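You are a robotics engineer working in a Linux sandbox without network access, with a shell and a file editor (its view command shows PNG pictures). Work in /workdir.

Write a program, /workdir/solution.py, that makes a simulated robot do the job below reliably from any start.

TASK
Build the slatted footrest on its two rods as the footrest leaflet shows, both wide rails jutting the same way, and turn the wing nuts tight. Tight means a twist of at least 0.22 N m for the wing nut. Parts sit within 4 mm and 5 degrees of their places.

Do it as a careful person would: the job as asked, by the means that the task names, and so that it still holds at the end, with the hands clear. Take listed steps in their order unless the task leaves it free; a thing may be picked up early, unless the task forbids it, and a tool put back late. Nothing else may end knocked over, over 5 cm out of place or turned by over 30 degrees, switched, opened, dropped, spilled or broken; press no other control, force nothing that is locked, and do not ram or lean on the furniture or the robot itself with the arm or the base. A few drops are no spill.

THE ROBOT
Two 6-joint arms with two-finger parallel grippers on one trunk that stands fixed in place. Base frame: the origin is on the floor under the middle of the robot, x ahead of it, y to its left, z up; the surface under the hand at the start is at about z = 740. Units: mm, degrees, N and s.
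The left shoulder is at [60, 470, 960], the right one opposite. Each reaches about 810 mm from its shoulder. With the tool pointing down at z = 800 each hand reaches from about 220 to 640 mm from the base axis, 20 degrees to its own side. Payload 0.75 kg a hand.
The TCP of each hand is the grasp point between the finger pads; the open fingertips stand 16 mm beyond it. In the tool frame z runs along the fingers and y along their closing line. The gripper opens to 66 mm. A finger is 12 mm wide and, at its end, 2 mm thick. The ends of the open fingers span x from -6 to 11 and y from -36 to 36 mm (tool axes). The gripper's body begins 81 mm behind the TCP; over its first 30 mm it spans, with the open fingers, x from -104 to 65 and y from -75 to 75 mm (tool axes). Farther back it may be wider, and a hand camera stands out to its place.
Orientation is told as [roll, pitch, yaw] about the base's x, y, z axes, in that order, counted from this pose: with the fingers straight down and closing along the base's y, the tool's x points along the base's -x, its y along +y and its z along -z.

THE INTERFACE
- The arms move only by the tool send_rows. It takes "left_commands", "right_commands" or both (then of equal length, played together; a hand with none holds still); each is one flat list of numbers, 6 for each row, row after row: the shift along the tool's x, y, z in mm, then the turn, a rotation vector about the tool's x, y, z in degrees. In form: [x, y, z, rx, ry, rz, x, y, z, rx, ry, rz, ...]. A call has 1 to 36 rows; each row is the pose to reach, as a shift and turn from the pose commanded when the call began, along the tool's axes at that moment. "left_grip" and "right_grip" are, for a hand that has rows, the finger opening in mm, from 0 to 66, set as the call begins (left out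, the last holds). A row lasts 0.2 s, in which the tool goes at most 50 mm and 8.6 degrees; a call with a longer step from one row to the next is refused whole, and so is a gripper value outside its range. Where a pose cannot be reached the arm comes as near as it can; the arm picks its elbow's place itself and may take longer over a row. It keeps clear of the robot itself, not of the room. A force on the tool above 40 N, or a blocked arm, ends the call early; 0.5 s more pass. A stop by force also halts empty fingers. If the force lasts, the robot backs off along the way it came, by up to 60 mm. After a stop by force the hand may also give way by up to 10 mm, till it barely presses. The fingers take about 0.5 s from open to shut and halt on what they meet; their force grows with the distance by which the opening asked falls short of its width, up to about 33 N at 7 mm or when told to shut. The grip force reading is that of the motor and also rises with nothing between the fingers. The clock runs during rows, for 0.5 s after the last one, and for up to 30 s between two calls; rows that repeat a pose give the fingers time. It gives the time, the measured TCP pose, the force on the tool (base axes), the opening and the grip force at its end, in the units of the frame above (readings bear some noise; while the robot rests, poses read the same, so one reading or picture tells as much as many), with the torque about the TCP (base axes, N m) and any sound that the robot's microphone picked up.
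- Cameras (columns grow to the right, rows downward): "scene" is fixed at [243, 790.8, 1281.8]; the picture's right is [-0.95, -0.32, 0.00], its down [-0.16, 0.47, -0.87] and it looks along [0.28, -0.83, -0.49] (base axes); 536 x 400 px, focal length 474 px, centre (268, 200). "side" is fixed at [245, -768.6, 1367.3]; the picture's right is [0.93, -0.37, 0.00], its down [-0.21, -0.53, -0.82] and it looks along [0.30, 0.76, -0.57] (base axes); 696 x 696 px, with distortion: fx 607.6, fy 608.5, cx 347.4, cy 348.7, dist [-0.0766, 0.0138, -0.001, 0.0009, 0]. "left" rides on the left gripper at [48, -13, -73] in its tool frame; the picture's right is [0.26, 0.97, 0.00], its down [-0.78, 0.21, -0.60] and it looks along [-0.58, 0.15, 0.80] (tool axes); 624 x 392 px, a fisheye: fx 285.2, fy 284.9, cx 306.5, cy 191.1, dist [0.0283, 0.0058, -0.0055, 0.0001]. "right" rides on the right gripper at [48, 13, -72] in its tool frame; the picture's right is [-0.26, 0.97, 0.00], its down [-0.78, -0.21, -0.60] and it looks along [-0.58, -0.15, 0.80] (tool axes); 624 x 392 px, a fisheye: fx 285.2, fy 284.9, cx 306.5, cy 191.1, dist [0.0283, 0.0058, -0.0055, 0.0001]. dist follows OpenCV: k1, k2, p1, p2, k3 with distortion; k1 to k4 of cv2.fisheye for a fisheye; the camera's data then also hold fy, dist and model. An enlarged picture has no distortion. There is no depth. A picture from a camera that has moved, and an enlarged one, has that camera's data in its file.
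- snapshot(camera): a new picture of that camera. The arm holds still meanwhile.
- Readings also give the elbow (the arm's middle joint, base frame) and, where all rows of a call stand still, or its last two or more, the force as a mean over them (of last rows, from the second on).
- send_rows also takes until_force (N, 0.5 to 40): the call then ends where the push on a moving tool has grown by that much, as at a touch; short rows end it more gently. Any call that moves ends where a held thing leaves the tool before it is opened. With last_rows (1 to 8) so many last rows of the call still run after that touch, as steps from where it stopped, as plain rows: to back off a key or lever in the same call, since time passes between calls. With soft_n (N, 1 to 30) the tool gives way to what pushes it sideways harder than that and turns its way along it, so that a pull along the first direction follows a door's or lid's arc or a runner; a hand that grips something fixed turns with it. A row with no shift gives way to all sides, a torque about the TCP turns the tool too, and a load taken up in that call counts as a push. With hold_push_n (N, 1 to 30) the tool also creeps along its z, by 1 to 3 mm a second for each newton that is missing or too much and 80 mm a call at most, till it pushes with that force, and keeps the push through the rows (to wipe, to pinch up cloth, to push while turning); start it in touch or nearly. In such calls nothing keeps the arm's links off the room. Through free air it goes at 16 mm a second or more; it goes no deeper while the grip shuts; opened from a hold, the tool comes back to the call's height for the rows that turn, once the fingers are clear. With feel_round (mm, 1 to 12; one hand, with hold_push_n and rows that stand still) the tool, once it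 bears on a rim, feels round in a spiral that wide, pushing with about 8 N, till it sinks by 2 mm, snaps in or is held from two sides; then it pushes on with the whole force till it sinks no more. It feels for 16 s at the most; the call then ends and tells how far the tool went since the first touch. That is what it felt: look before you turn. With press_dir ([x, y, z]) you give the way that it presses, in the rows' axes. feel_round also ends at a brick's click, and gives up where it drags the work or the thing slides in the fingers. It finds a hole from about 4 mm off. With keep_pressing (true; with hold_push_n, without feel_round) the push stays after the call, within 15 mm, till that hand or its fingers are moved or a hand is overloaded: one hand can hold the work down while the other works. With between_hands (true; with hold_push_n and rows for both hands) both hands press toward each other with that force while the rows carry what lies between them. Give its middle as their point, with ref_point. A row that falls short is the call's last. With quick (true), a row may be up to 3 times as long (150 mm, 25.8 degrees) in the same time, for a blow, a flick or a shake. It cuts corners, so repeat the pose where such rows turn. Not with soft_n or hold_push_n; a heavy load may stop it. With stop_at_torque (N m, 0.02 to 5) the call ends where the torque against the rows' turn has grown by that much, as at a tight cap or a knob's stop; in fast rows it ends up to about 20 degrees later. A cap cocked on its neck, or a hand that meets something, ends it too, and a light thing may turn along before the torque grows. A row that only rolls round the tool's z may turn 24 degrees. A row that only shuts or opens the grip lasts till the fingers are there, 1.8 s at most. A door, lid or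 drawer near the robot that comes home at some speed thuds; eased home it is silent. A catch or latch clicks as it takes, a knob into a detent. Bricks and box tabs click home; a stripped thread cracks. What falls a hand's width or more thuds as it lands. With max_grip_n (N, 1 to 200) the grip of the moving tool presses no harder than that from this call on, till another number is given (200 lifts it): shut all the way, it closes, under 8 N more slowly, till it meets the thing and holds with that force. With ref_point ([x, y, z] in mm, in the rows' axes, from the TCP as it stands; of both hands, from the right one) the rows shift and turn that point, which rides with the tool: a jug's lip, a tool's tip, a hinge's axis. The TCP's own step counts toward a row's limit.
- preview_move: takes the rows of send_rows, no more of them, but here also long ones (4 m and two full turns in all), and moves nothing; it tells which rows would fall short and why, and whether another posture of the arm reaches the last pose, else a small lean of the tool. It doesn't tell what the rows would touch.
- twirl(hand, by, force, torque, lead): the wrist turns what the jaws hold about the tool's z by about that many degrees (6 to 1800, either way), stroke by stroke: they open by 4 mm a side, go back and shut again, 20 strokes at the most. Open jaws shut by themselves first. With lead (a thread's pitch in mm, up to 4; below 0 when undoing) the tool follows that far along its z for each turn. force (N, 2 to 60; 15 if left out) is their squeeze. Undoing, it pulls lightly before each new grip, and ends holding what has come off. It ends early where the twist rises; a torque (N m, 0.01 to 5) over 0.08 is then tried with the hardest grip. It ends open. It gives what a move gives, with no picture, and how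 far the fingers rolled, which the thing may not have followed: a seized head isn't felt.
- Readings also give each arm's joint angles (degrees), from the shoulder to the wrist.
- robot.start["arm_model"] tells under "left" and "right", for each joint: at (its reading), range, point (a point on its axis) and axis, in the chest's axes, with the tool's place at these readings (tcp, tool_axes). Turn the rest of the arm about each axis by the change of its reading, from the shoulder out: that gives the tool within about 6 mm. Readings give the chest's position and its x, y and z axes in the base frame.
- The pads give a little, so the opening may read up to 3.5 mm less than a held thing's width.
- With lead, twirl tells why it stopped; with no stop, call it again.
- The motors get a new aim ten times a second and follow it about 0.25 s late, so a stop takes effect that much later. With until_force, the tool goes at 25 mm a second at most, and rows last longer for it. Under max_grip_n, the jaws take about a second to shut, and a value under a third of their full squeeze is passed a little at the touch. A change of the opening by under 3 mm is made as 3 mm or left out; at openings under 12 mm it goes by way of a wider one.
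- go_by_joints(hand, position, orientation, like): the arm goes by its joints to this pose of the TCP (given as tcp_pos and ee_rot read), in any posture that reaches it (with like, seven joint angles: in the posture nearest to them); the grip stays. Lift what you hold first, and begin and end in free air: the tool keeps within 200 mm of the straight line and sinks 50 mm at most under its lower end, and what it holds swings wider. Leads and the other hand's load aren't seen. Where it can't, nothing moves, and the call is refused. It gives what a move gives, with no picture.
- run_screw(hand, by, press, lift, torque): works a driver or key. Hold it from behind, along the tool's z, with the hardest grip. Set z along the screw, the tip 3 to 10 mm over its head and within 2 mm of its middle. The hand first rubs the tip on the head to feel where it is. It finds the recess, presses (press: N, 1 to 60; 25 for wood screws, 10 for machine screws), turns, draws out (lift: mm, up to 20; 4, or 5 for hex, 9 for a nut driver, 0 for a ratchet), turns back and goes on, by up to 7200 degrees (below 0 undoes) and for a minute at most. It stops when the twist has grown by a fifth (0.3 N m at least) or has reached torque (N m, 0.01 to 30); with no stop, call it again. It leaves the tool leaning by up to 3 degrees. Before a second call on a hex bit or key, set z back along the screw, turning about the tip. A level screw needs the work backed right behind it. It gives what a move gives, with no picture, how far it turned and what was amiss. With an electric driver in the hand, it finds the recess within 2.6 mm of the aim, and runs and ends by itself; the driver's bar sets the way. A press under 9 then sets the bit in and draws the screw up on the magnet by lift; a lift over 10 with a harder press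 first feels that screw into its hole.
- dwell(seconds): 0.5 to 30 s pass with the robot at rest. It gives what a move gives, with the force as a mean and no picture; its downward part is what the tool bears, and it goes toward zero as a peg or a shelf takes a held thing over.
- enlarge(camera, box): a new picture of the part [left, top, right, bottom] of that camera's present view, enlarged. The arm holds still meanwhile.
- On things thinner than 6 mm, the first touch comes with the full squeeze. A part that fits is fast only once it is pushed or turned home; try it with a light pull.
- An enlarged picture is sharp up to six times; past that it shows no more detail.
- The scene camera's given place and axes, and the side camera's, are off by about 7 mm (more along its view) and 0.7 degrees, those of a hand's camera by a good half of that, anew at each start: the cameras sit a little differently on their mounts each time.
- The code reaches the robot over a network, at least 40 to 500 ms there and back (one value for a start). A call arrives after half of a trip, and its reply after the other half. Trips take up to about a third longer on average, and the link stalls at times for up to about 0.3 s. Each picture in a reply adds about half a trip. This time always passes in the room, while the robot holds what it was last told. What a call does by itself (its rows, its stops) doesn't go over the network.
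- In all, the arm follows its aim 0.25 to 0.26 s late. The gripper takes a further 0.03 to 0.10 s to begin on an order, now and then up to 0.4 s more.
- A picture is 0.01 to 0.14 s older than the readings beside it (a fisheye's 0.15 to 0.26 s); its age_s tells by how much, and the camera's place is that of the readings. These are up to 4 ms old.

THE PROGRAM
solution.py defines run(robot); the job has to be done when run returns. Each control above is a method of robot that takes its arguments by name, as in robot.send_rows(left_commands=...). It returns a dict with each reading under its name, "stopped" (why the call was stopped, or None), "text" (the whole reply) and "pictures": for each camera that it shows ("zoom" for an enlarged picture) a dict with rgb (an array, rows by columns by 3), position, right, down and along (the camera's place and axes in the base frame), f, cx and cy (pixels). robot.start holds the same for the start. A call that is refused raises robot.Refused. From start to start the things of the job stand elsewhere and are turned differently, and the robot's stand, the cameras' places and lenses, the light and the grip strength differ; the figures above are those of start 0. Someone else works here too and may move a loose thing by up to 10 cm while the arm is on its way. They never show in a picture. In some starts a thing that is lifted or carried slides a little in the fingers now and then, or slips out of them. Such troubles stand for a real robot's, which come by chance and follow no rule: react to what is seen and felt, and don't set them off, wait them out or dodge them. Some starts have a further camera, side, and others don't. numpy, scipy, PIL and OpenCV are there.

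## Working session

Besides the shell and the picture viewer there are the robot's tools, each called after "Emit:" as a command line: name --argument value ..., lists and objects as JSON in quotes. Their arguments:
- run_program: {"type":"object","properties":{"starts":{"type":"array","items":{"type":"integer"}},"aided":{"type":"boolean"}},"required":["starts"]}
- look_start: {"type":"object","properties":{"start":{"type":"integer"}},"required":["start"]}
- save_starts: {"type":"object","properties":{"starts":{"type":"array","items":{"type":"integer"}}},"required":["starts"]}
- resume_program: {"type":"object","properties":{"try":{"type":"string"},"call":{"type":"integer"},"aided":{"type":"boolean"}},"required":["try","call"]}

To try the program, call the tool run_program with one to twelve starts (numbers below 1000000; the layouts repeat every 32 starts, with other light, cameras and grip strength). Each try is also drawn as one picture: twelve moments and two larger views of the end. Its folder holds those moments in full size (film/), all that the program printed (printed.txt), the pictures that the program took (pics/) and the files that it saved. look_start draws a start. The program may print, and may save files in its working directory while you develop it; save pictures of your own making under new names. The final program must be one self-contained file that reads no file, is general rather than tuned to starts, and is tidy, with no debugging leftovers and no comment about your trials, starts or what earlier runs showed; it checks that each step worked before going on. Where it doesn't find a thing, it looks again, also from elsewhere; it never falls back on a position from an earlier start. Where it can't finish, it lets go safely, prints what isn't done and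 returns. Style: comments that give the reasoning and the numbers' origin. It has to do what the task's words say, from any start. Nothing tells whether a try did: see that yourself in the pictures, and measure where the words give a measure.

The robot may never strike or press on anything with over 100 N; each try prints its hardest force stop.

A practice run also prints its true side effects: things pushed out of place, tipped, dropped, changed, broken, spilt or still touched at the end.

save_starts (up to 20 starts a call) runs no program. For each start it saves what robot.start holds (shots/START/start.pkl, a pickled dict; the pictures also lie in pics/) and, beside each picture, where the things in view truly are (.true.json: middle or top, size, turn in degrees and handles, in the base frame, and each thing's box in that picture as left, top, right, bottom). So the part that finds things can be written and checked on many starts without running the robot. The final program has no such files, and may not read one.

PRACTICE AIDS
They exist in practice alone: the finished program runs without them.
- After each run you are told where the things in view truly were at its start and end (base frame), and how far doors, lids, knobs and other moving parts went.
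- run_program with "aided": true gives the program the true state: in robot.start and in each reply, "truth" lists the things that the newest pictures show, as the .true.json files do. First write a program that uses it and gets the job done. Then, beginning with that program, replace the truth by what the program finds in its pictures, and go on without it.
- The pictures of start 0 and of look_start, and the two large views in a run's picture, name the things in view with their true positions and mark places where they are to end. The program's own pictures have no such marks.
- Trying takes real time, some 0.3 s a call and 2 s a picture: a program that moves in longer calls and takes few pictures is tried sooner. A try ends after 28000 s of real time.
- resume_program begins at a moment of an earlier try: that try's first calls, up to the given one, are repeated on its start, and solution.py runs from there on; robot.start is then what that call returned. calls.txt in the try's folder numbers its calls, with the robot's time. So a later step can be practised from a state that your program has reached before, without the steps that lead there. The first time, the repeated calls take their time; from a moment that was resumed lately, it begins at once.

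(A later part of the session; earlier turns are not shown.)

Emit:
run_program --starts '[0,1,2,3,4,5,6,7]'

```text
start 0: the program ran to its end; ended at 6555 s after 3259 calls; force stops 0; side effects: none; picture: runs/031_start0/film.png
truly, at the start (base frame, mm): round spacer middle [457.0, 208.0, 750.0], turned 80.0 degrees; round spacer middle [542.0, 327.0, 750.0], turned 96.0 degrees; footrest slat middle [517.0, -174.0, 750.0], turned 177.0 degrees; round spacer middle [650.0, 166.0, 750.0], turned 105.0 degrees; round spacer middle [537.0, 258.0, 750.0], turned 115.0 degrees; footrest slat middle [679.0, -246.0, 750.0], turned -177.0 degrees; round spacer middle [678.0, 258.0, 750.0], turned 101.0 degrees; round spacer middle [664.0, 348.0, 750.0], turned 115.0 degrees; wide beech rail middle [593.0, -362.0, 750.0], turned -178.0 degrees; wing nut middle [349.0, 209.0, 752.0], turned 120.0 degrees; wing nut middle [468.0, 355.0, 752.0], turned 92.0 degrees; rail with two rods middle [557.0, 30.0, 817.0], turned -90.0 degrees; locking peg middle [469.0, 526.0, 760.0], turned 90.0 degrees; peg rest middle [472.0, 550.0, 750.0], turned -90.0 degrees; locking peg middle [469.0, 574.0, 760.0], turned 90.0 degrees
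truly, at the end (base frame, mm): round spacer middle [546.0, -80.0, 770.0], turned 42.0 degrees; round spacer middle [547.0, 140.0, 850.0], turned 78.0 degrees; footrest slat middle [547.0, 30.0, 790.0], turned -90.0 degrees; round spacer middle [547.0, 140.0, 770.0], turned 124.0 degrees; round spacer middle [547.0, 140.0, 810.0], turned 93.0 degrees; footrest slat middle [546.0, 30.0, 830.0], turned -90.0 degrees; round spacer middle [547.0, -79.0, 810.0], turned 42.0 degrees; round spacer middle [546.0, -79.0, 850.0], turned 59.0 degrees; wide beech rail middle [556.0, 30.0, 870.0], turned -90.0 degrees; wing nut middle [548.0, 140.0, 899.0], turned -42.0 degrees; wing nut middle [468.0, 355.0, 752.0], turned 92.0 degrees; locking peg middle [469.0, 526.0, 760.0], turned 90.0 degrees; peg rest middle [472.0, 550.0, 750.0], turned -90.0 degrees; locking peg middle [469.0, 574.0, 760.0], turned 90.0 degrees; tote side middle [541.0, 580.0, 788.0], turned -90.0 degrees; short board stand middle [567.0, 580.0, 758.0], turned 0.0 degrees
Trouble: a move was stopped in row 5 (right hand): the held thing left the tool; the commanded pose is now the measured one
Trouble: the slat is not where it was seen
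Trouble: a move was stopped in row 7 (right hand): the held thing left the tool; the commanded pose is now the measured one
Trouble: a move was stopped in row 5 (left hand): the held thing left the tool; the commanded pose is now the measured one
Gripping the nut anew: a move was stopped in row 3 (left hand): the arm was blocked (hand on something outside); the commanded pose is now the measured one
Gripping the nut anew: the jaws shut to 21.6 mm on the wing nut
Gripping the nut anew: a move was stopped in row 3 (left hand): the arm was blocked (hand on something outside); the commanded pose is now the measured one
Gripping the nut anew: the jaws shut to 23.1 mm on the wing nut
Trouble: the left wing nut does not get tight
Gripping the nut anew: a move was stopped in row 5 (left hand): the arm was blocked; the commanded pose is now the measured one
Trouble: the left wing nut does not get tight
Trouble: the left wing nut does not get tight
Gripping the nut anew: the jaws shut to 23.1 mm on the wing nut
Gripping the nut anew: the jaws shut to 23.1 mm on the wing nut
Gripping the nut anew: the jaws shut to 21.6 mm on the wing nut
Trouble: the left wing nut does not get tight
Gripping the nut anew: the jaws shut to 11.2 mm on the wing nut
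Gripping the nut anew: the jaws shut to 7.5 mm on the wing nut
Gripping the nut anew: the jaws shut to 11.1 mm on the wing nut
Gripping the nut anew: the jaws shut to 21.6 mm on the wing nut
Gripping the nut anew: a move was stopped in row 3 (left hand): the arm was blocked (hand on something outside); the commanded pose is now the measured one
Gripping the nut anew: the jaws shut to 23.1 mm on the wing nut
Trouble: the left wing nut does not get tight
Trouble: the left wing nut does not get tight
Gripping the nut anew: the jaws shut to 21.6 mm on the wing nut
Gripping the nut anew: a move was stopped in row 1 (left hand): the held thing left the tool; the commanded pose is now the measured one
Gripping the nut anew: a move was stopped in row 5 (left hand): the held thing left the tool; the commanded pose is now the measured one
Trouble: the left wing nut does not get tight
Not done from 10 a wing nut on the left rod

start 1: the program ran to its end; ended at 772 s after 518 calls; force stops 1, the hardest at 40 N; side effects: none; picture: runs/031_start1/film.png
truly, at the start (base frame, mm): round spacer middle [518.0, 249.0, 750.0], turned 129.0 degrees; round spacer middle [435.0, 330.0, 750.0], turned 127.0 degrees; footrest slat middle [569.0, -186.0, 750.0], turned -177.0 degrees; round spacer middle [676.0, 124.0, 750.0], turned 76.0 degrees; round spacer middle [607.0, 342.0, 750.0], turned 89.0 degrees; footrest slat middle [582.0, -253.0, 750.0], turned 180.0 degrees; round spacer middle [702.0, 201.0, 750.0], turned 81.0 degrees; round spacer middle [594.0, 277.0, 750.0], turned 121.0 degrees; wide beech rail middle [546.0, -350.0, 750.0], turned -173.0 degrees; wing nut middle [403.0, 211.0, 752.0], turned 98.0 degrees; wing nut middle [530.0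, 374.0, 752.0], turned 129.0 degrees; locking peg middle [469.0, 526.0, 760.0], turned 90.0 degrees; rail with two rods middle [557.0, 30.0, 817.0], turned -90.0 degrees; peg rest middle [472.0, 550.0, 750.0], turned -90.0 degrees; tote side middle [541.0, 580.0, 788.0], turned -90.0 degrees; locking peg middle [469.0, 574.0, 760.0], turned 90.0 degrees
truly, at the end (base frame, mm): round spacer middle [547.0, 139.0, 770.0], turned 123.0 degrees; round spacer middle [435.0, 330.0, 750.0], turned 127.0 degrees; footrest slat middle [548.0, 31.0, 830.0], turned -90.0 degrees; round spacer middle [547.0, -80.0, 770.0], turned 52.0 degrees; round spacer middle [607.0, 342.0, 750.0], turned 89.0 degrees; footrest slat middle [547.0, 31.0, 790.0], turned -90.0 degrees; round spacer middle [547.0, -79.0, 810.0], turned 46.0 degrees; round spacer middle [547.0, 140.0, 810.0], turned 78.0 degrees; wide beech rail middle [546.0, -350.0, 750.0], turned -173.0 degrees; wing nut middle [403.0, 211.0, 752.0], turned 98.0 degrees; wing nut middle [530.0, 374.0, 752.0], turned 129.0 degrees; rail with two rods middle [557.0, 30.0, 817.0], turned -90.0 degrees; footrest leaflet middle [841.0, 0.0, 873.0], turned -90.0 degrees
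Trouble: a move was stopped in row 5 (right hand): the held thing left the tool; the commanded pose is now the measured one
Trouble: the jaws shut to 0.0 mm on the spacer
Trouble: the spacer is not where it was seen
Trouble: the spacer is not where it was seen
Trouble: the spacer is not where it was seen
Trouble: the spacer is not where it was seen
Trouble: a move was stopped in row 8 (left hand): the force on the tool passed its limit at 40 N (the readings are from after the stop); the commanded pose is now the measured one
Trouble: no free way for the left arm
Trouble: no free way for the left arm
Trouble: no free way for the left arm
Not done from 7 a spacer on the left rod

start 2: the program ran to its end; ended at 1613 s after 886 calls; force stops 0; side effects: none; picture: runs/031_start2/film.png
truly, at the start (base frame, mm): round spacer middle [641.0, 113.0, 750.0], turned 56.0 degrees; round spacer middle [515.0, 290.0, 750.0], turned 61.0 degrees; footrest slat middle [545.0, -189.0, 750.0], turned 176.0 degrees; round spacer middle [658.0, 188.0, 750.0], turned 73.0 degrees; round spacer middle [590.0, 250.0, 750.0], turned 89.0 degrees; footrest slat middle [516.0, -274.0, 750.0], turned 179.0 degrees; round spacer middle [692.0, 262.0, 750.0], turned 88.0 degrees; round spacer middle [586.0, 346.0, 750.0], turned 112.0 degrees; wide beech rail middle [562.0, -356.0, 750.0], turned 174.0 degrees; wing nut middle [472.0, 173.0, 752.0], turned 123.0 degrees; wing nut middle [395.0, 264.0, 752.0], turned 139.0 degrees; rail with two rods middle [557.0, 30.0, 817.0], turned -90.0 degrees; locking peg middle [469.0, 575.0, 760.0], turned 90.0 degrees; tote side middle [541.0, 580.0, 788.0], turned -90.0 degrees; locking peg middle [469.0, 526.0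, 760.0], turned 90.0 degrees; peg rest middle [472.0, 550.0, 750.0], turned -90.0 degrees
truly, at the end (base frame, mm): round spacer middle [547.0, 141.0, 770.0], turned 64.0 degrees; round spacer middle [546.0, 141.0, 850.0], turned 50.0 degrees; footrest slat middle [547.0, 31.0, 790.0], turned -90.0 degrees; round spacer middle [547.0, 141.0, 810.0], turned 67.0 degrees; round spacer middle [547.0, -79.0, 770.0], turned 36.0 degrees; footrest slat middle [547.0, 31.0, 830.0], turned -90.0 degrees; round spacer middle [546.0, -78.0, 810.0], turned 37.0 degrees; round spacer middle [547.0, -78.0, 850.0], turned 62.0 degrees; wide beech rail middle [557.0, 31.0, 870.0], turned -90.0 degrees; wing nut middle [553.0, 138.0, 901.0], turned -17.0 degrees; wing nut middle [434.0, -10.0, 748.0], turned 89.0 degrees; locking peg middle [469.0, 526.0, 760.0], turned 90.0 degrees; peg rest middle [472.0, 550.0, 750.0], turned -90.0 degrees; locking peg middle [469.0, 575.0, 760.0], turned 90.0 degrees; tote side middle [541.0, 580.0, 788.0], turned -90.0 degrees; tote side middle [593.0, 580.0, 788.0], turned -90.0 degrees
Trouble: the left rod is not where it was
Gripping the nut anew: a move was stopped in row 3 (left hand): the arm was blocked; the commanded pose is now the measured one
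Gripping the nut anew: a move was stopped in row 5 (left hand): the held thing left the tool; the commanded pose is now the measured one
Gripping the nut anew: a move was stopped in row 5 (left hand): the held thing left the tool; the commanded pose is now the measured one
Gripping the nut anew: a move was stopped in row 3 (left hand): the arm was blocked; the commanded pose is now the measured one
Gripping the nut anew: the jaws shut to 21.4 mm on the wing nut
Trouble: no wing nut shows on the left rod
Trouble: no wing nut was found
Trouble: the wing nut is not where it was seen
Trouble: no wing nut was found
Trouble: no wing nut was found
Trouble: no wing nut was found
Not done from 10 a wing nut on the left rod

start 3: the program ran to its end; ended at 4438 s after 2657 calls; force stops 0; side effects: none; picture: runs/031_start3/film.png
truly, at the start (base frame, mm): round spacer middle [477.0, 124.0, 750.0], turned 62.0 degrees; round spacer middle [508.0, 302.0, 750.0], turned 108.0 degrees; footrest slat middle [563.0, -185.0, 750.0], turned 176.0 degrees; round spacer middle [673.0, 134.0, 750.0], turned 84.0 degrees; round spacer middle [598.0, 235.0, 750.0], turned 60.0 degrees; footrest slat middle [566.0, -259.0, 750.0], turned 180.0 degrees; round spacer middle [599.0, 320.0, 750.0], turned 96.0 degrees; round spacer middle [695.0, 301.0, 750.0], turned 97.0 degrees; wide beech rail middle [607.0, -339.0, 750.0], turned 179.0 degrees; wing nut middle [441.0, 244.0, 752.0], turned 137.0 degrees; wing nut middle [364.0, 259.0, 752.0], turned 75.0 degrees; rail with two rods middle [557.0, 30.0, 817.0], turned -90.0 degrees
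truly, at the end (base frame, mm): round spacer middle [548.0, 141.0, 770.0], turned 81.0 degrees; round spacer middle [548.0, 141.0, 850.0], turned 76.0 degrees; footrest slat middle [548.0, 31.0, 830.0], turned -90.0 degrees; round spacer middle [548.0, 141.0, 810.0], turned 76.0 degrees; round spacer middle [548.0, -79.0, 770.0], turned 16.0 degrees; footrest slat middle [548.0, 30.0, 790.0], turned -90.0 degrees; round spacer middle [548.0, -78.0, 850.0], turned 45.0 degrees; round spacer middle [548.0, -78.0, 810.0], turned 43.0 degrees; wide beech rail middle [558.0, 31.0, 870.0], turned -90.0 degrees; wing nut middle [724.0, 57.0, 748.0], turned 18.0 degrees; wing nut middle [548.0, 141.0, 899.0], turned -23.0 degrees; locking peg middle [469.0, 526.0, 760.0], turned 90.0 degrees; peg rest middle [472.0, 550.0, 750.0], turned -90.0 degrees; locking peg middle [469.0, 574.0, 760.0], turned 90.0 degrees; tote side middle [541.0, 580.0, 788.0], turned -90.0 degrees; tote side middle [593.0, 580.0, 788.0], turned -90.0 degrees
 pose is now the measured one
Gripping the nut anew: a move was stopped in row 5 (left hand): the held thing left the tool; the commanded pose is now the measured one
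Gripping the nut anew: a move was stopped in row 5 (left hand): the held thing left the tool; the commanded pose is now the measured one
Gripping the nut anew: a move was stopped in row 5 (left hand): the held thing left the tool; the commanded pose is now the measured one
Gripping the nut anew: a move was stopped in row 5 (left hand): the held thing left the tool; the commanded pose is now the measured one
Gripping the nut anew: a move was stopped in row 3 (left hand): the arm was blocked; the commanded pose is now the measured one
Trouble: the left wing nut does not get tight
Gripping the nut anew: the jaws shut to 3.2 mm on the wing nut
Trouble: the left wing nut does not get tight
Gripping the nut anew: a move was stopped in row 1 (left hand): the held thing left the tool; the commanded pose is now the measured one
Gripping the nut anew: the jaws shut to 10.3 mm on the wing nut
Gripping the nut anew: the jaws shut to 9.5 mm on the wing nut
Gripping the nut anew: the jaws shut to 10.6 mm on the wing nut
Gripping the nut anew: the jaws shut to 10.8 mm on the wing nut
Gripping the nut anew: the jaws shut to 10.1 mm on the wing nut
Gripping the nut anew: the jaws shut to 9.5 mm on the wing nut
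Gripping the nut anew: the jaws shut to 10.8 mm on the wing nut
Gripping the nut anew: the jaws shut to 10.8 mm on the wing nut
Gripping the nut anew: the jaws shut to 7.4 mm on the wing nut
Gripping the nut anew: the jaws shut to 9.5 mm on the wing nut
Gripping the nut anew: a move was stopped in row 4 (left hand): the held thing left the tool; the commanded pose is now the measured one
Gripping the nut anew: a move was stopped in row 3 (left hand): the held thing left the tool; the commanded pose is now the measured one
Gripping the nut anew: a move was stopped in row 3 (left hand): the arm was blocked; the commanded pose is now the measured one
Gripping the nut anew: a move was stopped in row 1 (left hand): the held thing left the tool; the commanded pose is now the measured one
Gripping the nut anew: a move was stopped in row 3 (left hand): the arm was blocked; the commanded pose is now the measured one
Trouble: the left wing nut does not get tight
Gripping the nut anew: the jaws shut to 3.2 mm on the wing nut
Trouble: the left wing nut does not get tight
Not done from 10 a wing nut on the left rod

start 4: the program ran to its end; ended at 5468 s after 2922 calls; force stops 0; side effects: none; picture: runs/031_start4/film.png
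truly, at the start (base frame, mm): round spacer middle [452.0, 155.0, 750.0], turned 64.0 degrees; round spacer middle [511.0, 322.0, 750.0], turned 55.0 degrees; footrest slat middle [581.0, -177.0, 750.0], turned -178.0 degrees; round spacer middle [537.0, 241.0, 750.0], turned 59.0 degrees; round spacer middle [601.0, 229.0, 750.0], turned 65.0 degrees; footrest slat middle [557.0, -260.0, 750.0], turned 177.0 degrees; round spacer middle [656.0, 167.0, 750.0], turned 101.0 degrees; round spacer middle [636.0, 341.0, 750.0], turned 86.0 degrees; wide beech rail middle [512.0, -361.0, 750.0], turned 178.0 degrees; wing nut middle [461.0, 248.0, 752.0], turned 86.0 degrees; wing nut middle [443.0, 336.0, 752.0], turned 78.0 degrees; rail with two rods middle [557.0, 30.0, 817.0], turned -90.0 degrees; locking peg middle [469.0, 526.0, 760.0], turned 90.0 degrees; peg rest middle [472.0, 550.0, 750.0], turned -90.0 degrees; locking peg middle [469.0, 575.0, 760.0], turned 90.0 degrees; tote side middle [541.0, 580.0, 788.0], turned -90.0 degrees
truly, at the end (base frame, mm): round spacer middle [546.0, 139.0, 810.0], turned 77.0 degrees; round spacer middle [546.0, 139.0, 850.0], turned 33.0 degrees; footrest slat middle [546.0, 30.0, 830.0], turned -90.0 degrees; round spacer middle [545.0, 139.0, 770.0], turned 52.0 degrees; round spacer middle [546.0, -80.0, 810.0], turned 7.0 degrees; footrest slat middle [546.0, 29.0, 790.0], turned -90.0 degrees; round spacer middle [546.0, -81.0, 770.0], turned 62.0 degrees; round spacer middle [546.0, -80.0, 850.0], turned 31.0 degrees; wide beech rail middle [556.0, 30.0, 870.0], turned -90.0 degrees; wing nut middle [485.0, 134.0, 752.0], turned -135.0 degrees; wing nut middle [546.0, 139.0, 899.0], turned 137.0 degrees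; locking peg middle [469.0, 526.0, 760.0], turned 90.0 degrees; peg rest middle [472.0, 550.0, 750.0], turned -90.0 degrees; locking peg middle [469.0, 575.0, 760.0], turned 90.0 degrees; tote side middle [541.0, 580.0, 788.0], turned -90.0 degrees; tote side middle [593.0, 580.0, 788.0], turned -90.0 degrees
Trouble: the spacer is not where it was seen
Gripping the nut anew: the jaws shut to 23.1 mm on the wing nut
Trouble: the left wing nut does not get tight
Gripping the nut anew: the jaws shut to 0.0 mm on the wing nut
Gripping the nut anew: a move was stopped in row 5 (left hand): the arm was blocked; the commanded pose is now the measured one
Trouble: the left wing nut does not get tight
Gripping the nut anew: the jaws shut to 23.1 mm on the wing nut
Trouble: the left wing nut does not get tight
Gripping the nut anew: the jaws shut to 23.1 mm on the wing nut
Trouble: no wing nut shows on the left rod
Gripping the nut anew: the jaws shut to 23.1 mm on the wing nut
Gripping the nut anew: a move was stopped in row 1 (left hand): the held thing left the tool; the commanded pose is now the measured one
Gripping the nut anew: the jaws shut to 23.1 mm on the wing nut
Gripping the nut anew: the jaws shut to 23.1 mm on the wing nut
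Trouble: the left wing nut does not get tight
Gripping the nut anew: the jaws shut to 23.1 mm on the wing nut
Gripping the nut anew: a move was stopped in row 5 (left hand): the arm was blocked; the commanded pose is now the measured one
Gripping the nut anew: a move was stopped in row 5 (left hand): the held thing left the tool; the commanded pose is now the measured one
Gripping the nut anew: a move was stopped in row 5 (left hand): the held thing left the tool; the commanded pose is now the measured one
Gripping the nut anew: a move was stopped in row 5 (left hand): the held thing left the tool; the commanded pose is now the measured one
Gripping the nut anew: a move was stopped in row 5 (left hand): the held thing left the tool; the commanded pose is now the measured one
Gripping the nut anew: a move was stopped in row 3 (left hand): the arm was blocked (hand on something outside); the commanded pose is now the measured one
Gripping the nut anew: a move was stopped in row 5 (left hand): the held thing left the tool; the commanded pose is now the measured one
Gripping the nut anew: a move was stopped in row 3 (left hand): the held thing left the tool; the commanded pose is now the measured one
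Gripping the nut anew: a move was stopped in row 3 (left hand): the arm was blocked; the commanded pose is now the measured one
Trouble: the left wing nut does not get tight
Trouble: the left wing nut does not get tight
Not done from 10 a wing nut on the left rod

start 5: the program ran to its end; ended at 4928 s after 2826 calls; force stops 0; side effects: none; picture: runs/031_start5/film.png
truly, at the start (base frame, mm): round spacer middle [512.0, 245.0, 750.0], turned 94.0 degrees; round spacer middle [476.0, 300.0, 750.0], turned 94.0 degrees; footrest slat middle [566.0, -186.0, 750.0], turned 175.0 degrees; round spacer middle [705.0, 169.0, 750.0], turned 107.0 degrees; round spacer middle [522.0, 353.0, 750.0], turned 90.0 degrees; footrest slat middle [633.0, -276.0, 750.0], turned -176.0 degrees; round spacer middle [609.0, 310.0, 750.0], turned 58.0 degrees; round spacer middle [751.0, 322.0, 750.0], turned 105.0 degrees; wide beech rail middle [571.0, -364.0, 750.0], turned -179.0 degrees; wing nut middle [467.0, 153.0, 752.0], turned 91.0 degrees; wing nut middle [449.0, 216.0, 752.0], turned 75.0 degrees; rail with two rods middle [557.0, 30.0, 817.0], turned -90.0 degrees
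truly, at the end (base frame, mm): round spacer middle [547.0, 141.0, 770.0], turned -101.0 degrees; round spacer middle [547.0, 141.0, 810.0], turned 77.0 degrees; footrest slat middle [548.0, 32.0, 830.0], turned -90.0 degrees; round spacer middle [547.0, -78.0, 770.0], turned 60.0 degrees; round spacer middle [548.0, -78.0, 850.0], turned 51.0 degrees; footrest slat middle [548.0, 31.0, 790.0], turned -90.0 degrees; round spacer middle [548.0, -78.0, 810.0], turned 13.0 degrees; round spacer middle [548.0, 141.0, 850.0], turned 79.0 degrees; wide beech rail middle [558.0, 32.0, 870.0], turned -90.0 degrees; wing nut middle [467.0, 153.0, 752.0], turned 91.0 degrees; wing nut middle [548.0, 141.0, 899.0], turned 143.0 degrees; peg rest middle [472.0, 550.0, 750.0], turned -90.0 degrees; tote side middle [541.0, 580.0, 788.0], turned -90.0 degrees; tote side middle [593.0, 580.0, 788.0], turned -90.0 degrees; short board stand middle [567.0, 580.0, 758.0], turned 0.0 degrees; pale trial block middle [632.0, -575.0, 750.0], turned -90.0 degrees
the held thing left the tool; the commanded pose is now the measured one
Gripping the nut anew: a move was stopped in row 5 (left hand): the held thing left the tool; the commanded pose is now the measured one
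Gripping the nut anew: a move was stopped in row 5 (left hand): the held thing left the tool; the commanded pose is now the measured one
Trouble: the left wing nut does not get tight
Trouble: the left wing nut does not get tight
Gripping the nut anew: a move was stopped in row 5 (left hand): the arm was blocked; the commanded pose is now the measured one
Gripping the nut anew: the jaws shut to 9.6 mm on the wing nut
Gripping the nut anew: the jaws shut to 3.1 mm on the wing nut
Gripping the nut anew: the jaws shut to 10.3 mm on the wing nut
Gripping the nut anew: a move was stopped in row 1 (left hand): the held thing left the tool; the commanded pose is now the measured one
Gripping the nut anew: the jaws shut to 11.0 mm on the wing nut
Gripping the nut anew: a move was stopped in row 3 (left hand): the held thing left the tool; the commanded pose is now the measured one
Gripping the nut anew: a move was stopped in row 4 (left hand): the held thing left the tool; the commanded pose is now the measured one
Gripping the nut anew: a move was stopped in row 4 (left hand): the held thing left the tool; the commanded pose is now the measured one
Gripping the nut anew: a move was stopped in row 5 (left hand): the held thing left the tool; the commanded pose is now the measured one
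Gripping the nut anew: a move was stopped in row 5 (left hand): the held thing left the tool; the commanded pose is now the measured one
Gripping the nut anew: a move was stopped in row 5 (left hand): the held thing left the tool; the commanded pose is now the measured one
Trouble: the left wing nut does not get tight
Gripping the nut anew: a move was stopped in row 5 (left hand): the held thing left the tool; the commanded pose is now the measured one
Gripping the nut anew: a move was stopped in row 5 (left hand): the held thing left the tool; the commanded pose is now the measured one
Gripping the nut anew: a move was stopped in row 5 (left hand): the held thing left the tool; the commanded pose is now the measured one
Trouble: the left wing nut does not get tight
Gripping the nut anew: the jaws shut to 21.6 mm on the wing nut
Gripping the nut anew: the jaws shut to 0.0 mm on the wing nut
Trouble: the left wing nut does not get tight
Not done from 10 a wing nut on the left rod

start 6: the program ran to its end; ended at 5448 s after 3064 calls; force stops 0; side effects: none; picture: runs/031_start6/film.png
truly, at the start (base frame, mm): round spacer middle [537.0, 238.0, 750.0], turned 81.0 degrees; round spacer middle [509.0, 309.0, 750.0], turned 112.0 degrees; footrest slat middle [537.0, -172.0, 750.0], turned 179.0 degrees; round spacer middle [599.0, 261.0, 750.0], turned 96.0 degrees; round spacer middle [587.0, 317.0, 750.0], turned 84.0 degrees; footrest slat middle [585.0, -266.0, 750.0], turned -178.0 degrees; round spacer middle [663.0, 223.0, 750.0], turned 95.0 degrees; round spacer middle [697.0, 306.0, 750.0], turned 102.0 degrees; wide beech rail middle [593.0, -338.0, 750.0], turned 179.0 degrees; wing nut middle [441.0, 168.0, 752.0],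 turned 86.0 degrees; wing nut middle [428.0, 266.0, 752.0], turned 136.0 degrees; rail with two rods middle [557.0, 30.0, 817.0], turned -90.0 degrees; locking peg middle [469.0, 526.0, 760.0], turned 90.0 degrees; peg rest middle [472.0, 550.0, 750.0], turned -90.0 degrees; locking peg middle [469.0, 574.0, 760.0], turned 90.0 degrees; tote side middle [541.0, 580.0, 788.0], turned -90.0 degrees
truly, at the end (base frame, mm): round spacer middle [546.0, 138.0, 770.0], turned 78.0 degrees; round spacer middle [546.0, 139.0, 850.0], turned 100.0 degrees; footrest slat middle [547.0, 29.0, 790.0], turned -90.0 degrees; round spacer middle [546.0, 138.0, 810.0], turned 125.0 degrees; round spacer middle [547.0, -80.0, 850.0], turned 49.0 degrees; footrest slat middle [547.0, 29.0, 830.0], turned -90.0 degrees; round spacer middle [547.0, -80.0, 770.0], turned 45.0 degrees; round spacer middle [547.0, -80.0, 810.0], turned 42.0 degrees; wide beech rail middle [556.0, 29.0, 870.0], turned -90.0 degrees; wing nut middle [441.0, 168.0, 752.0], turned 86.0 degrees; wing nut middle [547.0, 139.0, 899.0], turned -22.0 degrees; locking peg middle [469.0, 526.0, 760.0], turned 90.0 degrees; peg rest middle [472.0, 550.0, 750.0], turned -90.0 degrees; locking peg middle [469.0, 574.0, 760.0], turned 90.0 degrees; tote side middle [541.0, 580.0, 788.0], turned -90.0 degrees; tote side middle [593.0, 580.0, 788.0], turned -90.0 degrees
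: a move was stopped in row 5 (left hand): the held thing left the tool; the commanded pose is now the measured one
Gripping the nut anew: a move was stopped in row 5 (left hand): the held thing left the tool; the commanded pose is now the measured one
Gripping the nut anew: a move was stopped in row 5 (left hand): the held thing left the tool; the commanded pose is now the measured one
Gripping the nut anew: a move was stopped in row 5 (left hand): the held thing left the tool; the commanded pose is now the measured one
Gripping the nut anew: a move was stopped in row 5 (left hand): the held thing left the tool; the commanded pose is now the measured one
Gripping the nut anew: a move was stopped in row 5 (left hand): the held thing left the tool; the commanded pose is now the measured one
Gripping the nut anew: a move was stopped in row 5 (left hand): the held thing left the tool; the commanded pose is now the measured one
Gripping the nut anew: a move was stopped in row 5 (left hand): the held thing left the tool; the commanded pose is now the measured one
Gripping the nut anew: a move was stopped in row 5 (left hand): the held thing left the tool; the commanded pose is now the measured one
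Gripping the nut anew: a move was stopped in row 4 (left hand): the held thing left the tool; the commanded pose is now the measured one
Gripping the nut anew: a move was stopped in row 5 (left hand): the held thing left the tool; the commanded pose is now the measured one
Gripping the nut anew: a move was stopped in row 5 (left hand): the held thing left the tool; the commanded pose is now the measured one
Gripping the nut anew: a move was stopped in row 5 (left hand): the held thing left the tool; the commanded pose is now the measured one
Gripping the nut anew: a move was stopped in row 4 (left hand): the held thing left the tool; the commanded pose is now the measured one
Gripping the nut anew: a move was stopped in row 5 (left hand): the held thing left the tool; the commanded pose is now the measured one
Gripping the nut anew: a move was stopped in row 4 (left hand): the arm was blocked; the commanded pose is now the measured one
Trouble: the left wing nut does not get tight
Gripping the nut anew: a move was stopped in row 5 (left hand): the arm was blocked (hand on something outside); the commanded pose is now the measured one
Trouble: the left wing nut does not get tight
Trouble: the left wing nut does not get tight
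Not done from 10 a wing nut on the left rod

start 7: the program ran to its end; ended at 846 s after 471 calls; force stops 0; side effects: none; picture: runs/031_start7/film.png
truly, at the start (base frame, mm): round spacer middle [651.0, 151.0, 750.0], turned 76.0 degrees; round spacer middle [520.0, 261.0, 750.0], turned 62.0 degrees; footrest slat middle [560.0, -192.0, 750.0], turned 177.0 degrees; round spacer middle [594.0, 235.0, 750.0], turned 73.0 degrees; round spacer middle [516.0, 334.0, 750.0], turned 70.0 degrees; footrest slat middle [570.0, -261.0, 750.0], turned 177.0 degrees; round spacer middle [675.0, 234.0, 750.0], turned 118.0 degrees; round spacer middle [609.0, 352.0, 750.0], turned 71.0 degrees; wide beech rail middle [573.0, -356.0, 750.0], turned 175.0 degrees; wing nut middle [436.0, 206.0, 752.0], turned 80.0 degrees; wing nut middle [425.0, 338.0, 752.0], turned 91.0 degrees; rail with two rods middle [557.0, 30.0, 817.0], turned -90.0 degrees; locking peg middle [469.0, 575.0, 760.0], turned 90.0 degrees; locking peg middle [469.0, 526.0, 760.0], turned 90.0 degrees; tote side middle [541.0, 580.0, 788.0], turned -90.0 degrees; peg rest middle [472.0, 550.0, 750.0], turned -90.0 degrees
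truly, at the end (base frame, mm): round spacer middle [549.0, -79.0, 770.0], turned 28.0 degrees; round spacer middle [520.0, 261.0, 750.0], turned 62.0 degrees; footrest slat middle [549.0, 31.0, 810.0], turned -90.0 degrees; round spacer middle [549.0, 141.0, 770.0], turned 68.0 degrees; round spacer middle [516.0, 334.0, 750.0], turned 70.0 degrees; footrest slat middle [548.0, 31.0, 790.0], turned -89.0 degrees; round spacer middle [675.0, 234.0, 750.0], turned 118.0 degrees; round spacer middle [609.0, 352.0, 750.0], turned 71.0 degrees; wide beech rail middle [573.0, -356.0, 750.0], turned 175.0 degrees; wing nut middle [436.0, 206.0, 752.0], turned 80.0 degrees; wing nut middle [425.0, 338.0, 752.0], turned 91.0 degrees; locking peg middle [469.0, 526.0, 760.0], turned 90.0 degrees; locking peg middle [469.0, 575.0, 760.0], turned 90.0 degrees; peg rest middle [472.0, 550.0, 750.0], turned -90.0 degrees; tote side middle [541.0, 580.0, 788.0], turned -90.0 degrees; tote side middle [593.0, 580.0, 788.0], turned -90.0 degrees
Trouble: a move was stopped in row 4 (right hand): the held thing left the tool; the commanded pose is now the measured one
Trouble: the slat is not down in its place
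Trouble: the slat is not down in its place
Trouble: no slat was found
Trouble: no slat was found
Trouble: no slat was found
Trouble: no slat was found
Not done from 3 a slat on both rods
```

```bash
cd /workdir; awk '/CHECKPOINT s9/{f=1} f' runs/031_start0/log.txt | cut -c1-220 | head -90
```

```text
590 1153s CHECKPOINT s9
592 1156s hover wing nut 0.85 0.85 [ 0.31 -0.52  1.39]
594 1162s down [([ 0.44, -0.23, -0.63])]
595 1163s loose [(20.1, ([ 0.45, -0.42, -0.52]))]
596 1166s flange [(20.6, ([-0.85,  0.44, -4.89]), ([-2.4,  2.7,  6.6]))]
597 1167s shut [(14.6, ([-0.17, -0.25, -3.45]))]
599 1169s load wing nut 0.86 [ 2.8  -2.15 -0.03] [-0.37 -0.21  2.92] up [-0.01  0.01  1.  ]
602 1177s load wing nut 0.87 [ 0.13 -0.04 -0.19] [-0.2  -0.21  0.04] up [-0.  0.  1.]
603 1177s rod 0.83 [-1.52  2.35  1.73] [1.79 0.37 1.9 ]
605 1181s load wing nut 0.88 [0.   0.01 0.01] [ 0.18 -0.18 -0.06] up [-0.   -0.01  1.  ]
606 1181s rod 0.76 [-1.14  2.86  1.52] [1.3  0.47 2.  ]
606 1181s tip [552.56 142.85 896.06] [-0.45  2.59  0.53] [([ 1.07,  0.24, -1.2 ]), ([ 0.69, -0.26, -0.99])]
607 1187s set [-1.12 -1.19  0.43]
608 1190s set [-0.21  1.41  4.45]
609 1194s set [0.72 1.42 4.52]
610 1198s set [0.45 0.5  5.49]
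612 1201s load wing nut 0.88 [-0.19  0.06  0.17] [-0.16  0.11  0.35] up [ 0.01 -0.01  1.  ]
612 1201s plunged [([ 0.28,  0.36, -4.39])]
613 1203s slid -10.53 -8.53 [([ 0.56,  0.07, -7.95])] [([-0.5, -0.4, -1.4])]
617 1208s nut 0.86 [552.78 142.82 888.18] 150.05
619 1212s nut 0.82 [553.04 142.76 888.16] 150.07
619 1212s play 7.68
621 1218s down [([0.68, 0.6 , 0.4 ])]
622 1219s loose [(19.7, ([0.28, 0.32, 3.19]))]
623 1222s flange [(19.7, ([-0.13,  0.6 , -2.46]), ([-1.1,  0.4,  1.9]))]
624 1223s shut [(15.3, ([-0.44, -0.61, -2.45]))]
625 1226s twist 58.09 8.23 -1.33 22.60
627 1228s Mishap a move was stopped in row 3 (left hand): the arm was blocked (hand on something outside); the commanded pose is now the measured one
631 1234s nut 0.82 [553.34 142.23 888.73] 123.72
631 1234s play 8.25
633 1241s down [([-0.65,  0.38, -0.43])]
634 1242s loose [(20.1, ([-0.26,  0.09, -0.03]))]
635 1245s flange [(20.1, ([-0.67,  0.08, -5.06]), ([-5.2,  3.6, -0.9]))]
636 1246s shut [(15.5, ([-0.37, -0.33, -4.75]))]
637 1248s twist 39.47 0.22 0.00 15.10
638 1250s twist 99.58 0.12 -0.05 15.30
639 1252s twist 159.44 0.26 -0.03 15.10
640 1254s twist 169.81 0.19 -0.01 15.10
644 1261s nut 0.83 [552.66 142.87 888.59] 126.31
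644 1261s play 8.12
646 1267s down [([-0.62, -0.88, -4.52])]
647 1268s loose [(20.2, ([-0.61, -0.89, -4.32]))]
648 1271s flange [(20.2, ([-0.23, -0.78, -3.83]), ([-5.7,  3.5, -0.9]))]
649 1272s shut [(15.5, ([-0.04, -1.27, -3.72]))]
650 1274s twist 42.19 0.25 -0.04 15.50
651 1276s twist 102.11 0.33 -0.01 15.50
652 1278s twist 161.95 0.49 -0.03 15.30
653 1279s twist 169.57 0.43 -0.06 15.10
657 1286s nut 0.81 [552.7  143.02 888.3 ] 136.67
657 1286s play 7.83
659 1292s down [([ 0.13, -0.18,  3.08])]
660 1294s loose [(20.2, ([0.03, 0.21, 1.57]))]
661 1297s flange [(20.2, ([-0.67,  0.2 , -3.67]), ([-1.8,  1.3, -0.5]))]
662 1298s shut [(14.8, ([-1.08, -0.2 , -3.47]))]
663 1301s twist 52.83 -0.04 -0.03 14.30
664 1303s twist 112.79 0.00 -0.02 14.30
665 1304s twist 169.83 0.17 -0.03 14.30
669 1311s nut 0.82 [552.77 142.93 888.97] 112.95
669 1311s play 8.49
671 1318s down [([-0.54,  0.02, -0.09])]
672 1319s loose [(20.2, ([-0.15, -0.26,  3.92]))]
673 1322s flange [(20.2, ([-0.46, -0.08, -4.94]), ([ 5.5, -2.9,  2. ]))]
674 1323s shut [(15.5, ([-0.55, -0.68, -4.83]))]
675 1325s twist 28.98 0.03 -0.02 15.10
676 1327s twist 88.51 0.51 0.00 15.10
677 1329s twist 148.81 0.20 0.00 15.10
678 1331s twist 169.41 0.59 -0.04 15.10
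682 1338s nut 0.82 [552.51 143.25 888.65] 126.22
682 1338s play 8.17
684 1344s down [([-0.32, -0.25, -5.29])]
685 1346s loose [(20.2, ([-1.35, -2.04, -4.68]))]
686 1348s flange [(20.2, ([-0.53, -2.15, -3.17]), ([ 4. , -3. ,  1.8]))]
687 1350s shut [(15.3, ([ 0.17, -1.44, -2.06]))]
688 1352s twist 41.98 0.32 -0.02 15.50
689 1354s twist 101.90 0.41 -0.01 15.30
690 1356s twist 162.06 0.25 -0.01 15.10
691 1357s twist 169.68 0.32 -0.02 15.10
695 1364s nut 0.81 [552.28 143.08 888.59] 141.80
695 1364s play 8.11
697 1370s down [([-0.54,  1.13, -1.89])]
698 1371s loose [(20.1, ([ 0.59,  0.51, -1.57]))]
699 1374s flange [(20.1, ([ 0.08,  0.61, -4.27]), ([-6.2,  4.9, -0.8]))]
700 1375s shut [(15.0, ([-0.72, -0.4 , -3.97]))]
701 1378s twist 57.60 0.11 -0.04 14.60
702 1380s twist 117.40 0.30 -0.03 14.30
703 1381s twist 169.58 0.42 -0.00 14.30
707 1388s nut 0.84 [552.29 143.07 888.69] 116.56
707 1388s play 8.22
709 1395s down [([ 0.41, -1.32,  3.68])]
710 1396s loose [(20.2, ([ 0.82, -1.53,  3.29]))]
```

```bash
cd /workdir; for s in 0 1 2 3 4 5 6 7; do echo start $s $(ls -l --time-style=+%H:%M runs/031_start$s/ck_* runs/031_start$s/log.txt runs/031_start$s/film.png| sort -k6 | awk '{n=split($7,a,"/"); printf "%s=%s ", a[n], $6}'); done; grep -h CHECKPOINT runs/031_start0/log.txt | tr '\n' ';'; ls runs/031_start0 | grep -v '^L' ; ls runs/031_start0/pics | wc -l; nproc; uptime
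```

```text
start 0 film.png=00:00 ck_s0.pkl=03:51 ck_s1.pkl=03:53 ck_s2.pkl=03:55 ck_s3.pkl=03:57 ck_s4.pkl=03:58 ck_s5.pkl=04:00 ck_s6.pkl=04:07 ck_s7.pkl=04:09 ck_s8.pkl=04:11 ck_s9.pkl=04:18 ck_s10.pkl=07:34 log.txt=07:34
start 1 film.png=00:00 ck_s0.pkl=03:51 ck_s1.pkl=03:53 ck_s2.pkl=03:54 ck_s3.pkl=03:56 ck_s4.pkl=03:57 ck_s5.pkl=03:59 ck_s6.pkl=04:03 ck_s7.pkl=04:11 log.txt=04:11
start 2 film.png=00:00 ck_s0.pkl=03:51 ck_s1.pkl=03:53 ck_s2.pkl=03:55 ck_s3.pkl=03:57 ck_s4.pkl=03:58 ck_s5.pkl=04:00 ck_s6.pkl=04:03 ck_s7.pkl=04:05 ck_s8.pkl=04:07 ck_s9.pkl=04:10 ck_s10.pkl=04:34 log.txt=04:34
start 3 film.png=00:00 ck_s0.pkl=03:51 ck_s1.pkl=03:53 ck_s2.pkl=03:54 ck_s3.pkl=03:57 ck_s4.pkl=03:58 ck_s5.pkl=04:00 ck_s6.pkl=04:02 ck_s7.pkl=04:03 ck_s8.pkl=04:05 ck_s9.pkl=04:07 ck_s10.pkl=06:19 log.txt=06:19
start 4 film.png=00:00 ck_s0.pkl=03:51 ck_s1.pkl=03:54 ck_s2.pkl=03:56 ck_s3.pkl=03:59 ck_s4.pkl=04:00 ck_s5.pkl=04:02 ck_s6.pkl=04:04 ck_s7.pkl=04:06 ck_s8.pkl=04:09 ck_s9.pkl=04:11 ck_s10.pkl=07:07 log.txt=07:07
start 5 film.png=00:00 ck_s0.pkl=03:51 ck_s1.pkl=03:55 ck_s2.pkl=03:57 ck_s3.pkl=03:59 ck_s4.pkl=04:01 ck_s5.pkl=04:02 ck_s6.pkl=04:05 ck_s7.pkl=04:06 ck_s8.pkl=04:08 ck_s9.pkl=04:11 ck_s10.pkl=06:49 log.txt=06:49
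start 6 film.png=00:00 ck_s0.pkl=03:50 ck_s1.pkl=03:52 ck_s2.pkl=03:54 ck_s3.pkl=03:56 ck_s4.pkl=03:57 ck_s5.pkl=03:59 ck_s6.pkl=04:01 ck_s7.pkl=04:03 ck_s8.pkl=04:05 ck_s9.pkl=04:07 ck_s10.pkl=07:15 log.txt=07:15
start 7 film.png=00:00 ck_s0.pkl=03:51 ck_s1.pkl=03:53 ck_s2.pkl=03:55 ck_s3.pkl=04:12 log.txt=04:12
39 48s CHECKPOINT s0;62 127s CHECKPOINT s1;98 207s CHECKPOINT s2;144 297s CHECKPOINT s3;167 346s CHECKPOINT s4;203 428s CHECKPOINT s5;348 686s CHECKPOINT s6;386 767s CHECKPOINT s7;422 845s CHECKPOINT s8;590 1153s CHECKPOINT s9;3259 6555s CHECKPOINT s10;calls.txt
ck_s0.pkl
ck_s1.pkl
ck_s10.pkl
ck_s2.pkl
ck_s3.pkl
ck_s4.pkl
ck_s5.pkl
ck_s6.pkl
ck_s7.pkl
ck_s8.pkl
ck_s9.pkl
film
film.png
log.txt
pics
printed.txt
solution.py
954
2
 07:39:05 up  9:07,  0 users,  load average: 0.41, 0.16, 0.07
```

```bash
cd /workdir; for s in 0 2 3 4 5 6; do echo "== $s"; awk '/CHECKPOINT s9/{f=1} f' runs/031_start$s/log.txt | grep -E ' (nut [0-9.]+ \[.*\] -?[0-9.]+$|plunged|slid|load)' | cut -c1-150 | head -16; done; head -c 1500 runs/031_start0/calls.txt
```

```text
== 0
599 1169s load wing nut 0.86 [ 2.8  -2.15 -0.03] [-0.37 -0.21  2.92] up [-0.01  0.01  1.  ]
602 1177s load wing nut 0.87 [ 0.13 -0.04 -0.19] [-0.2  -0.21  0.04] up [-0.  0.  1.]
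605 1181s load wing nut 0.88 [0.   0.01 0.01] [ 0.18 -0.18 -0.06] up [-0.   -0.01  1.  ]
612 1201s load wing nut 0.88 [-0.19  0.06  0.17] [-0.16  0.11  0.35] up [ 0.01 -0.01  1.  ]
612 1201s plunged [([ 0.28,  0.36, -4.39])]
613 1203s slid -10.53 -8.53 [([ 0.56,  0.07, -7.95])] [([-0.5, -0.4, -1.4])]
617 1208s nut 0.86 [552.78 142.82 888.18] 150.05
619 1212s nut 0.82 [553.04 142.76 888.16] 150.07
631 1234s nut 0.82 [553.34 142.23 888.73] 123.72
644 1261s nut 0.83 [552.66 142.87 888.59] 126.31
657 1286s nut 0.81 [552.7  143.02 888.3 ] 136.67
669 1311s nut 0.82 [552.77 142.93 888.97] 112.95
682 1338s nut 0.82 [552.51 143.25 888.65] 126.22
695 1364s nut 0.81 [552.28 143.08 888.59] 141.80
707 1388s nut 0.84 [552.29 143.07 888.69] 116.56
720 1415s nut 0.81 [552.67 142.88 888.52] 129.94
== 2
387 776s load wing nut 0.69 [ 2.12 -1.79  0.23] [ 6.27 -2.32  0.14] up [-0.05 -0.11  0.99]
390 783s load wing nut 0.68 [-0.35 -0.72  5.13] [-13.74 -19.34   3.55] up [-0.34  0.22  0.91]
393 787s load wing nut 0.48 [-0.81  1.85  3.73] [-12.65 -20.06   4.08] up [-0.34  0.2   0.92]
400 799s nut 0.24 [543.03 134.63 883.44] 0.59
447 873s load wing nut 0.89 [-0.23  0.48 -0.12] [-0.56 -0.86  0.07] up [-0.02  0.02  1.  ]
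450 880s load wing nut 0.87 [ 0.17 -0.07 -0.26] [-0.27 -0.08  0.09] up [0. 0. 1.]
453 884s load wing nut 0.90 [-0.04  0.    0.03] [-0.03 -0.09 -0.1 ] up [-0. -0.  1.]
458 895s load wing nut 0.88 [-0.13  0.09  0.13] [0.1  0.11 0.12] up [ 0.02 -0.01  1.  ]
458 895s plunged [([-0.17,  0.21, -5.3 ])]
459 897s slid -10.59 -8.59 [([ 0.22, -0.02, -8.09])] [([ 2.9, -0.9,  1.7])]
463 903s nut 0.89 [543.06 139.26 887.11] 145.90
465 906s nut 0.82 [543.15 139.06 886.88] 145.95
477 928s nut 0.83 [542.24 139.4  887.17] 149.29
489 950s nut 0.83 [542.51 140.5  887.43] 148.90
501 972s nut 0.84 [543.51 139.02 887.34] 149.10
513 994s nut 0.85 [542.88 139.29 887.35] -0.15
== 3
386 668s load wing nut 0.90 [ 1.35  0.17 -0.52] [-1.04 -0.39  0.63] up [-0.02  0.03  1.  ]
389 674s load wing nut 0.91 [ 0.03 -0.01 -0.08] [-0.21 -0.5  -0.01] up [-0.01  0.    1.  ]
392 676s load wing nut 0.92 [ 0.05 -0.03 -0.06] [ 0.15  0.2  -0.02] up [ 0. -0.  1.]
396 683s load wing nut 0.93 [-0.09  0.06  0.02] [-1.37 -0.63 -0.57] up [0.   0.01 1.  ]
396 683s plunged [([-0.95, -0.55, -7.38])]
397 684s slid -10.16 -8.16 [([-0.94, -0.4 , -7.36])] [([-7.6,  5.9, -4.2])]
401 689s nut 0.88 [556.42 142.03 887.58] 146.78
403 692s nut 0.82 [556.08 142.14 887.64] 147.07
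415 712s nut 0.84 [555.83 142.98 887.86] 149.90
427 731s nut 0.83 [555.66 142.13 888.05] 149.95
439 749s nut 0.84 [557.36 140.88 887.91] 128.31
452 771s nut 0.83 [557.47 141.24 888.08] 133.10
465 792s nut 0.83 [557.85 140.61 888.34] 127.91
478 814s nut 0.83 [557.63 141.19 888.12] 124.84
491 835s nut 0.83 [557.63 141.29 887.96] 144.17
503 855s nut 0.83 [557.18 141.   888.05] 139.37
== 4
441 838s load wing nut 0.92 [ 0.5  -0.08 -0.18] [-0.8   0.72  1.09] up [0.   0.02 1.  ]
444 845s load wing nut 0.89 [-0.09  0.08 -0.09] [-0.39 -0.07  0.05] up [-0.    0.01  1.  ]
447 849s load wing nut 0.90 [ 0.01 -0.01 -0.02] [ 0.04  0.   -0.08] up [ 0. -0.  1.]
452 860s load wing nut 0.90 [-0.18  0.09  0.17] [-0.9  -1.46  0.14] up [-0.01  0.01  1.  ]
452 860s plunged [([-1.3 ,  0.02, -6.89])]
453 862s slid -9.96 -7.96 [([-0.92, -0.07, -6.58])] [([-4.9,  3.4, -2.3])]
457 867s nut 0.87 [541.4  145.66 887.72] 147.67
459 870s nut 0.81 [542.31 145.3  887.63] 147.67
471 893s nut 0.80 [541.97 146.16 887.68] 137.89
483 916s nut 0.80 [541.92 145.82 887.92] 135.87
496 940s nut 0.80 [542.05 145.65 887.9 ] 136.78
508 963s nut 0.82 [542.57 145.69 887.85] 133.22
521 987s nut 0.80 [541.41 146.49 888.2 ] 128.46
534 1011s nut 0.82 [541.39 146.03 888.09] 132.47
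547 1035s nut 0.80 [541.79 146.24 887.67] 138.23
559 1058s nut 0.82 [541.71 146.41 887.99] 135.46
== 5
456 793s load wing nut 0.61 [ 0.47 -3.84  0.12] [-0.72 -5.85 -0.41] up [-0.11  0.02  0.99]
459 799s load wing nut 0.63 [ 0.48  0.45 -0.38] [ 3.33 -0.29  1.04] up [-0.01 -0.06  1.  ]
462 803s load wing nut 0.66 [-0.23  0.14  0.27] [0.97 0.23 0.6 ] up [ 0.01 -0.03  1.  ]
466 810s load wing nut 0.66 [ 0.07  0.02 -0.1 ] [ 1.33  0.76 -0.01] up [ 0.03 -0.04  1.  ]
466 810s plunged [([ 0.68,  1.59, -5.33])]
467 812s slid -9.83 -7.83 [([ 1.79,  0.79, -5.47])] [([ 0.3, -0.1,  0.7])]
471 816s nut 0.89 [548.41 141.46 888.55] 125.46
473 819s nut 0.83 [548.14 141.72 888.46] 125.46
485 840s nut 0.82 [548.05 142.11 888.9 ] 128.26
497 860s nut 0.84 [547.92 141.33 888.69] 128.15
505 873s nut 0.84 [548.26 141.74 888.84] 127.17
517 891s nut 0.83 [547.2  140.32 888.54] 128.08
529 911s nut 0.84 [548.37 140.89 888.8 ] 128.18
541 932s nut 0.84 [547.57 141.24 888.87] 128.15
553 952s nut 0.83 [548.09 141.77 889.01] 128.17
565 973s nut 0.82 [547.4  142.06 888.73] 128.31
== 6
380 685s load wing nut 0.87 [ 1.24 -1.17  0.  ] [-0.83 -0.04 -2.29] up [-0.01  0.02  1.  ]
383 691s load wing nut 0.86 [ 0.06  0.   -0.07] [ 0.03 -0.17 -0.03] up [-0.  0.  1.]
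386 695s load wing nut 0.89 [ 0.04 -0.   -0.08] [ 0.1   0.04 -0.  ] up [ 0. -0.  1.]
392 709s load wing nut 0.90 [-0.26  0.05  0.23] [-0.59 -1.48  0.03] up [-0.01  0.    1.  ]
392 709s plunged [([-1.34, -0.2 , -7.78])]
393 710s slid -9.94 -7.94 [([-0.89, -0.35, -7.82])] [([-4.7,  2.6, -3.5])]
397 716s nut 0.87 [551.67 149.59 887.66] 144.52
399 719s nut 0.79 [552.21 149.38 887.49] 144.63
411 738s nut 0.78 [550.98 151.36 887.95] 129.75
424 763s nut 0.80 [552.36 150.9  887.19] 160.95
436 784s nut 0.79 [551.83 151.17 887.68] 137.15
448 806s nut 0.80 [551.95 151.13 887.97] 134.31
461 829s nut 0.80 [551.8  151.   887.69] 135.67
474 852s nut 0.79 [552.1  151.01 887.75] 138.14
486 874s nut 0.79 [552.32 150.95 887.73] 136.44
499 897s nut 0.79 [551.97 151.19 887.72] 137.36
1 0.9 s go_by_joints
2 2.0 s go_by_joints
3 4.5 s send_rows
4 4.9 s snapshot
5 5.5 s snapshot
6 7.8 s send_rows
7 8.3 s snapshot
8 8.9 s snapshot
9 11.3 s send_rows
10 11.8 s snapshot
11 12.4 s snapshot
12 14.5 s send_rows
13 14.9 s snapshot
14 15.5 s snapshot
15 18.4 s send_rows
16 18.8 s snapshot
17 19.4 s snapshot
18 22.1 s send_rows
19 22.5 s snapshot
20 23.1 s snapshot
21 25.7 s send_rows
22 26.1 s snapshot
23 26.7 s snapshot
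24 29.2 s send_rows
25 29.6 s snapshot
26 30.2 s snapshot
27 33.3 s send_rows
28 33.7 s snapshot
29 34.3 s snapshot
30 36.4 s send_rows
31 36.8 s snapshot
32 37.4 s snapshot
33 40.1 s send_rows
34 40.5 s snapshot
35 41.1 s snapshot
36 44.7 s send_rows
37 45.1 s snapshot
38 45.7 s snapshot
39 48.0 s send_rows
40 82.3 s send_rows
41 82.7 s enlarge
42 86.0 s send_rows
43 88.3 s send_rows
44 90.1 s send_rows
45 92.1 s send_rows
46 92.5 s enlarge
47 96.2 s send_rows
48 99.1 s send_rows
49 99.5 s enlarge
50 100.1 s enlarge
51 103.2 s send_rows
52 103.6 s enlarge
53 104.2 s enlarge
54 108.6 s send_rows
55 111.2 s send_rows
56 111.7 s enlarge
57 116.2 s send_rows
58 117.5 s send_rows
59 120.5 s send_rows
60 123.0 s send_rows
61 123.4 s enlarge
62 127.1 s send_rows
63 133.0 s send_rows
64 133.5 s enlarge
65 136.6 s send_rows
66 139.0 s send_rows
67 140.8 s send_rows
68 142.9 s send_rows
69 143.3 s enlarge
70 146.7 s send_rows
71 147.0 s enlarge
72 149.6 s send_rows
73 150.9 s send_rows
74 152.9 s send_rows
75 157.7 s send_rows
76 162.3 s send_rows
77 162.7 s
```

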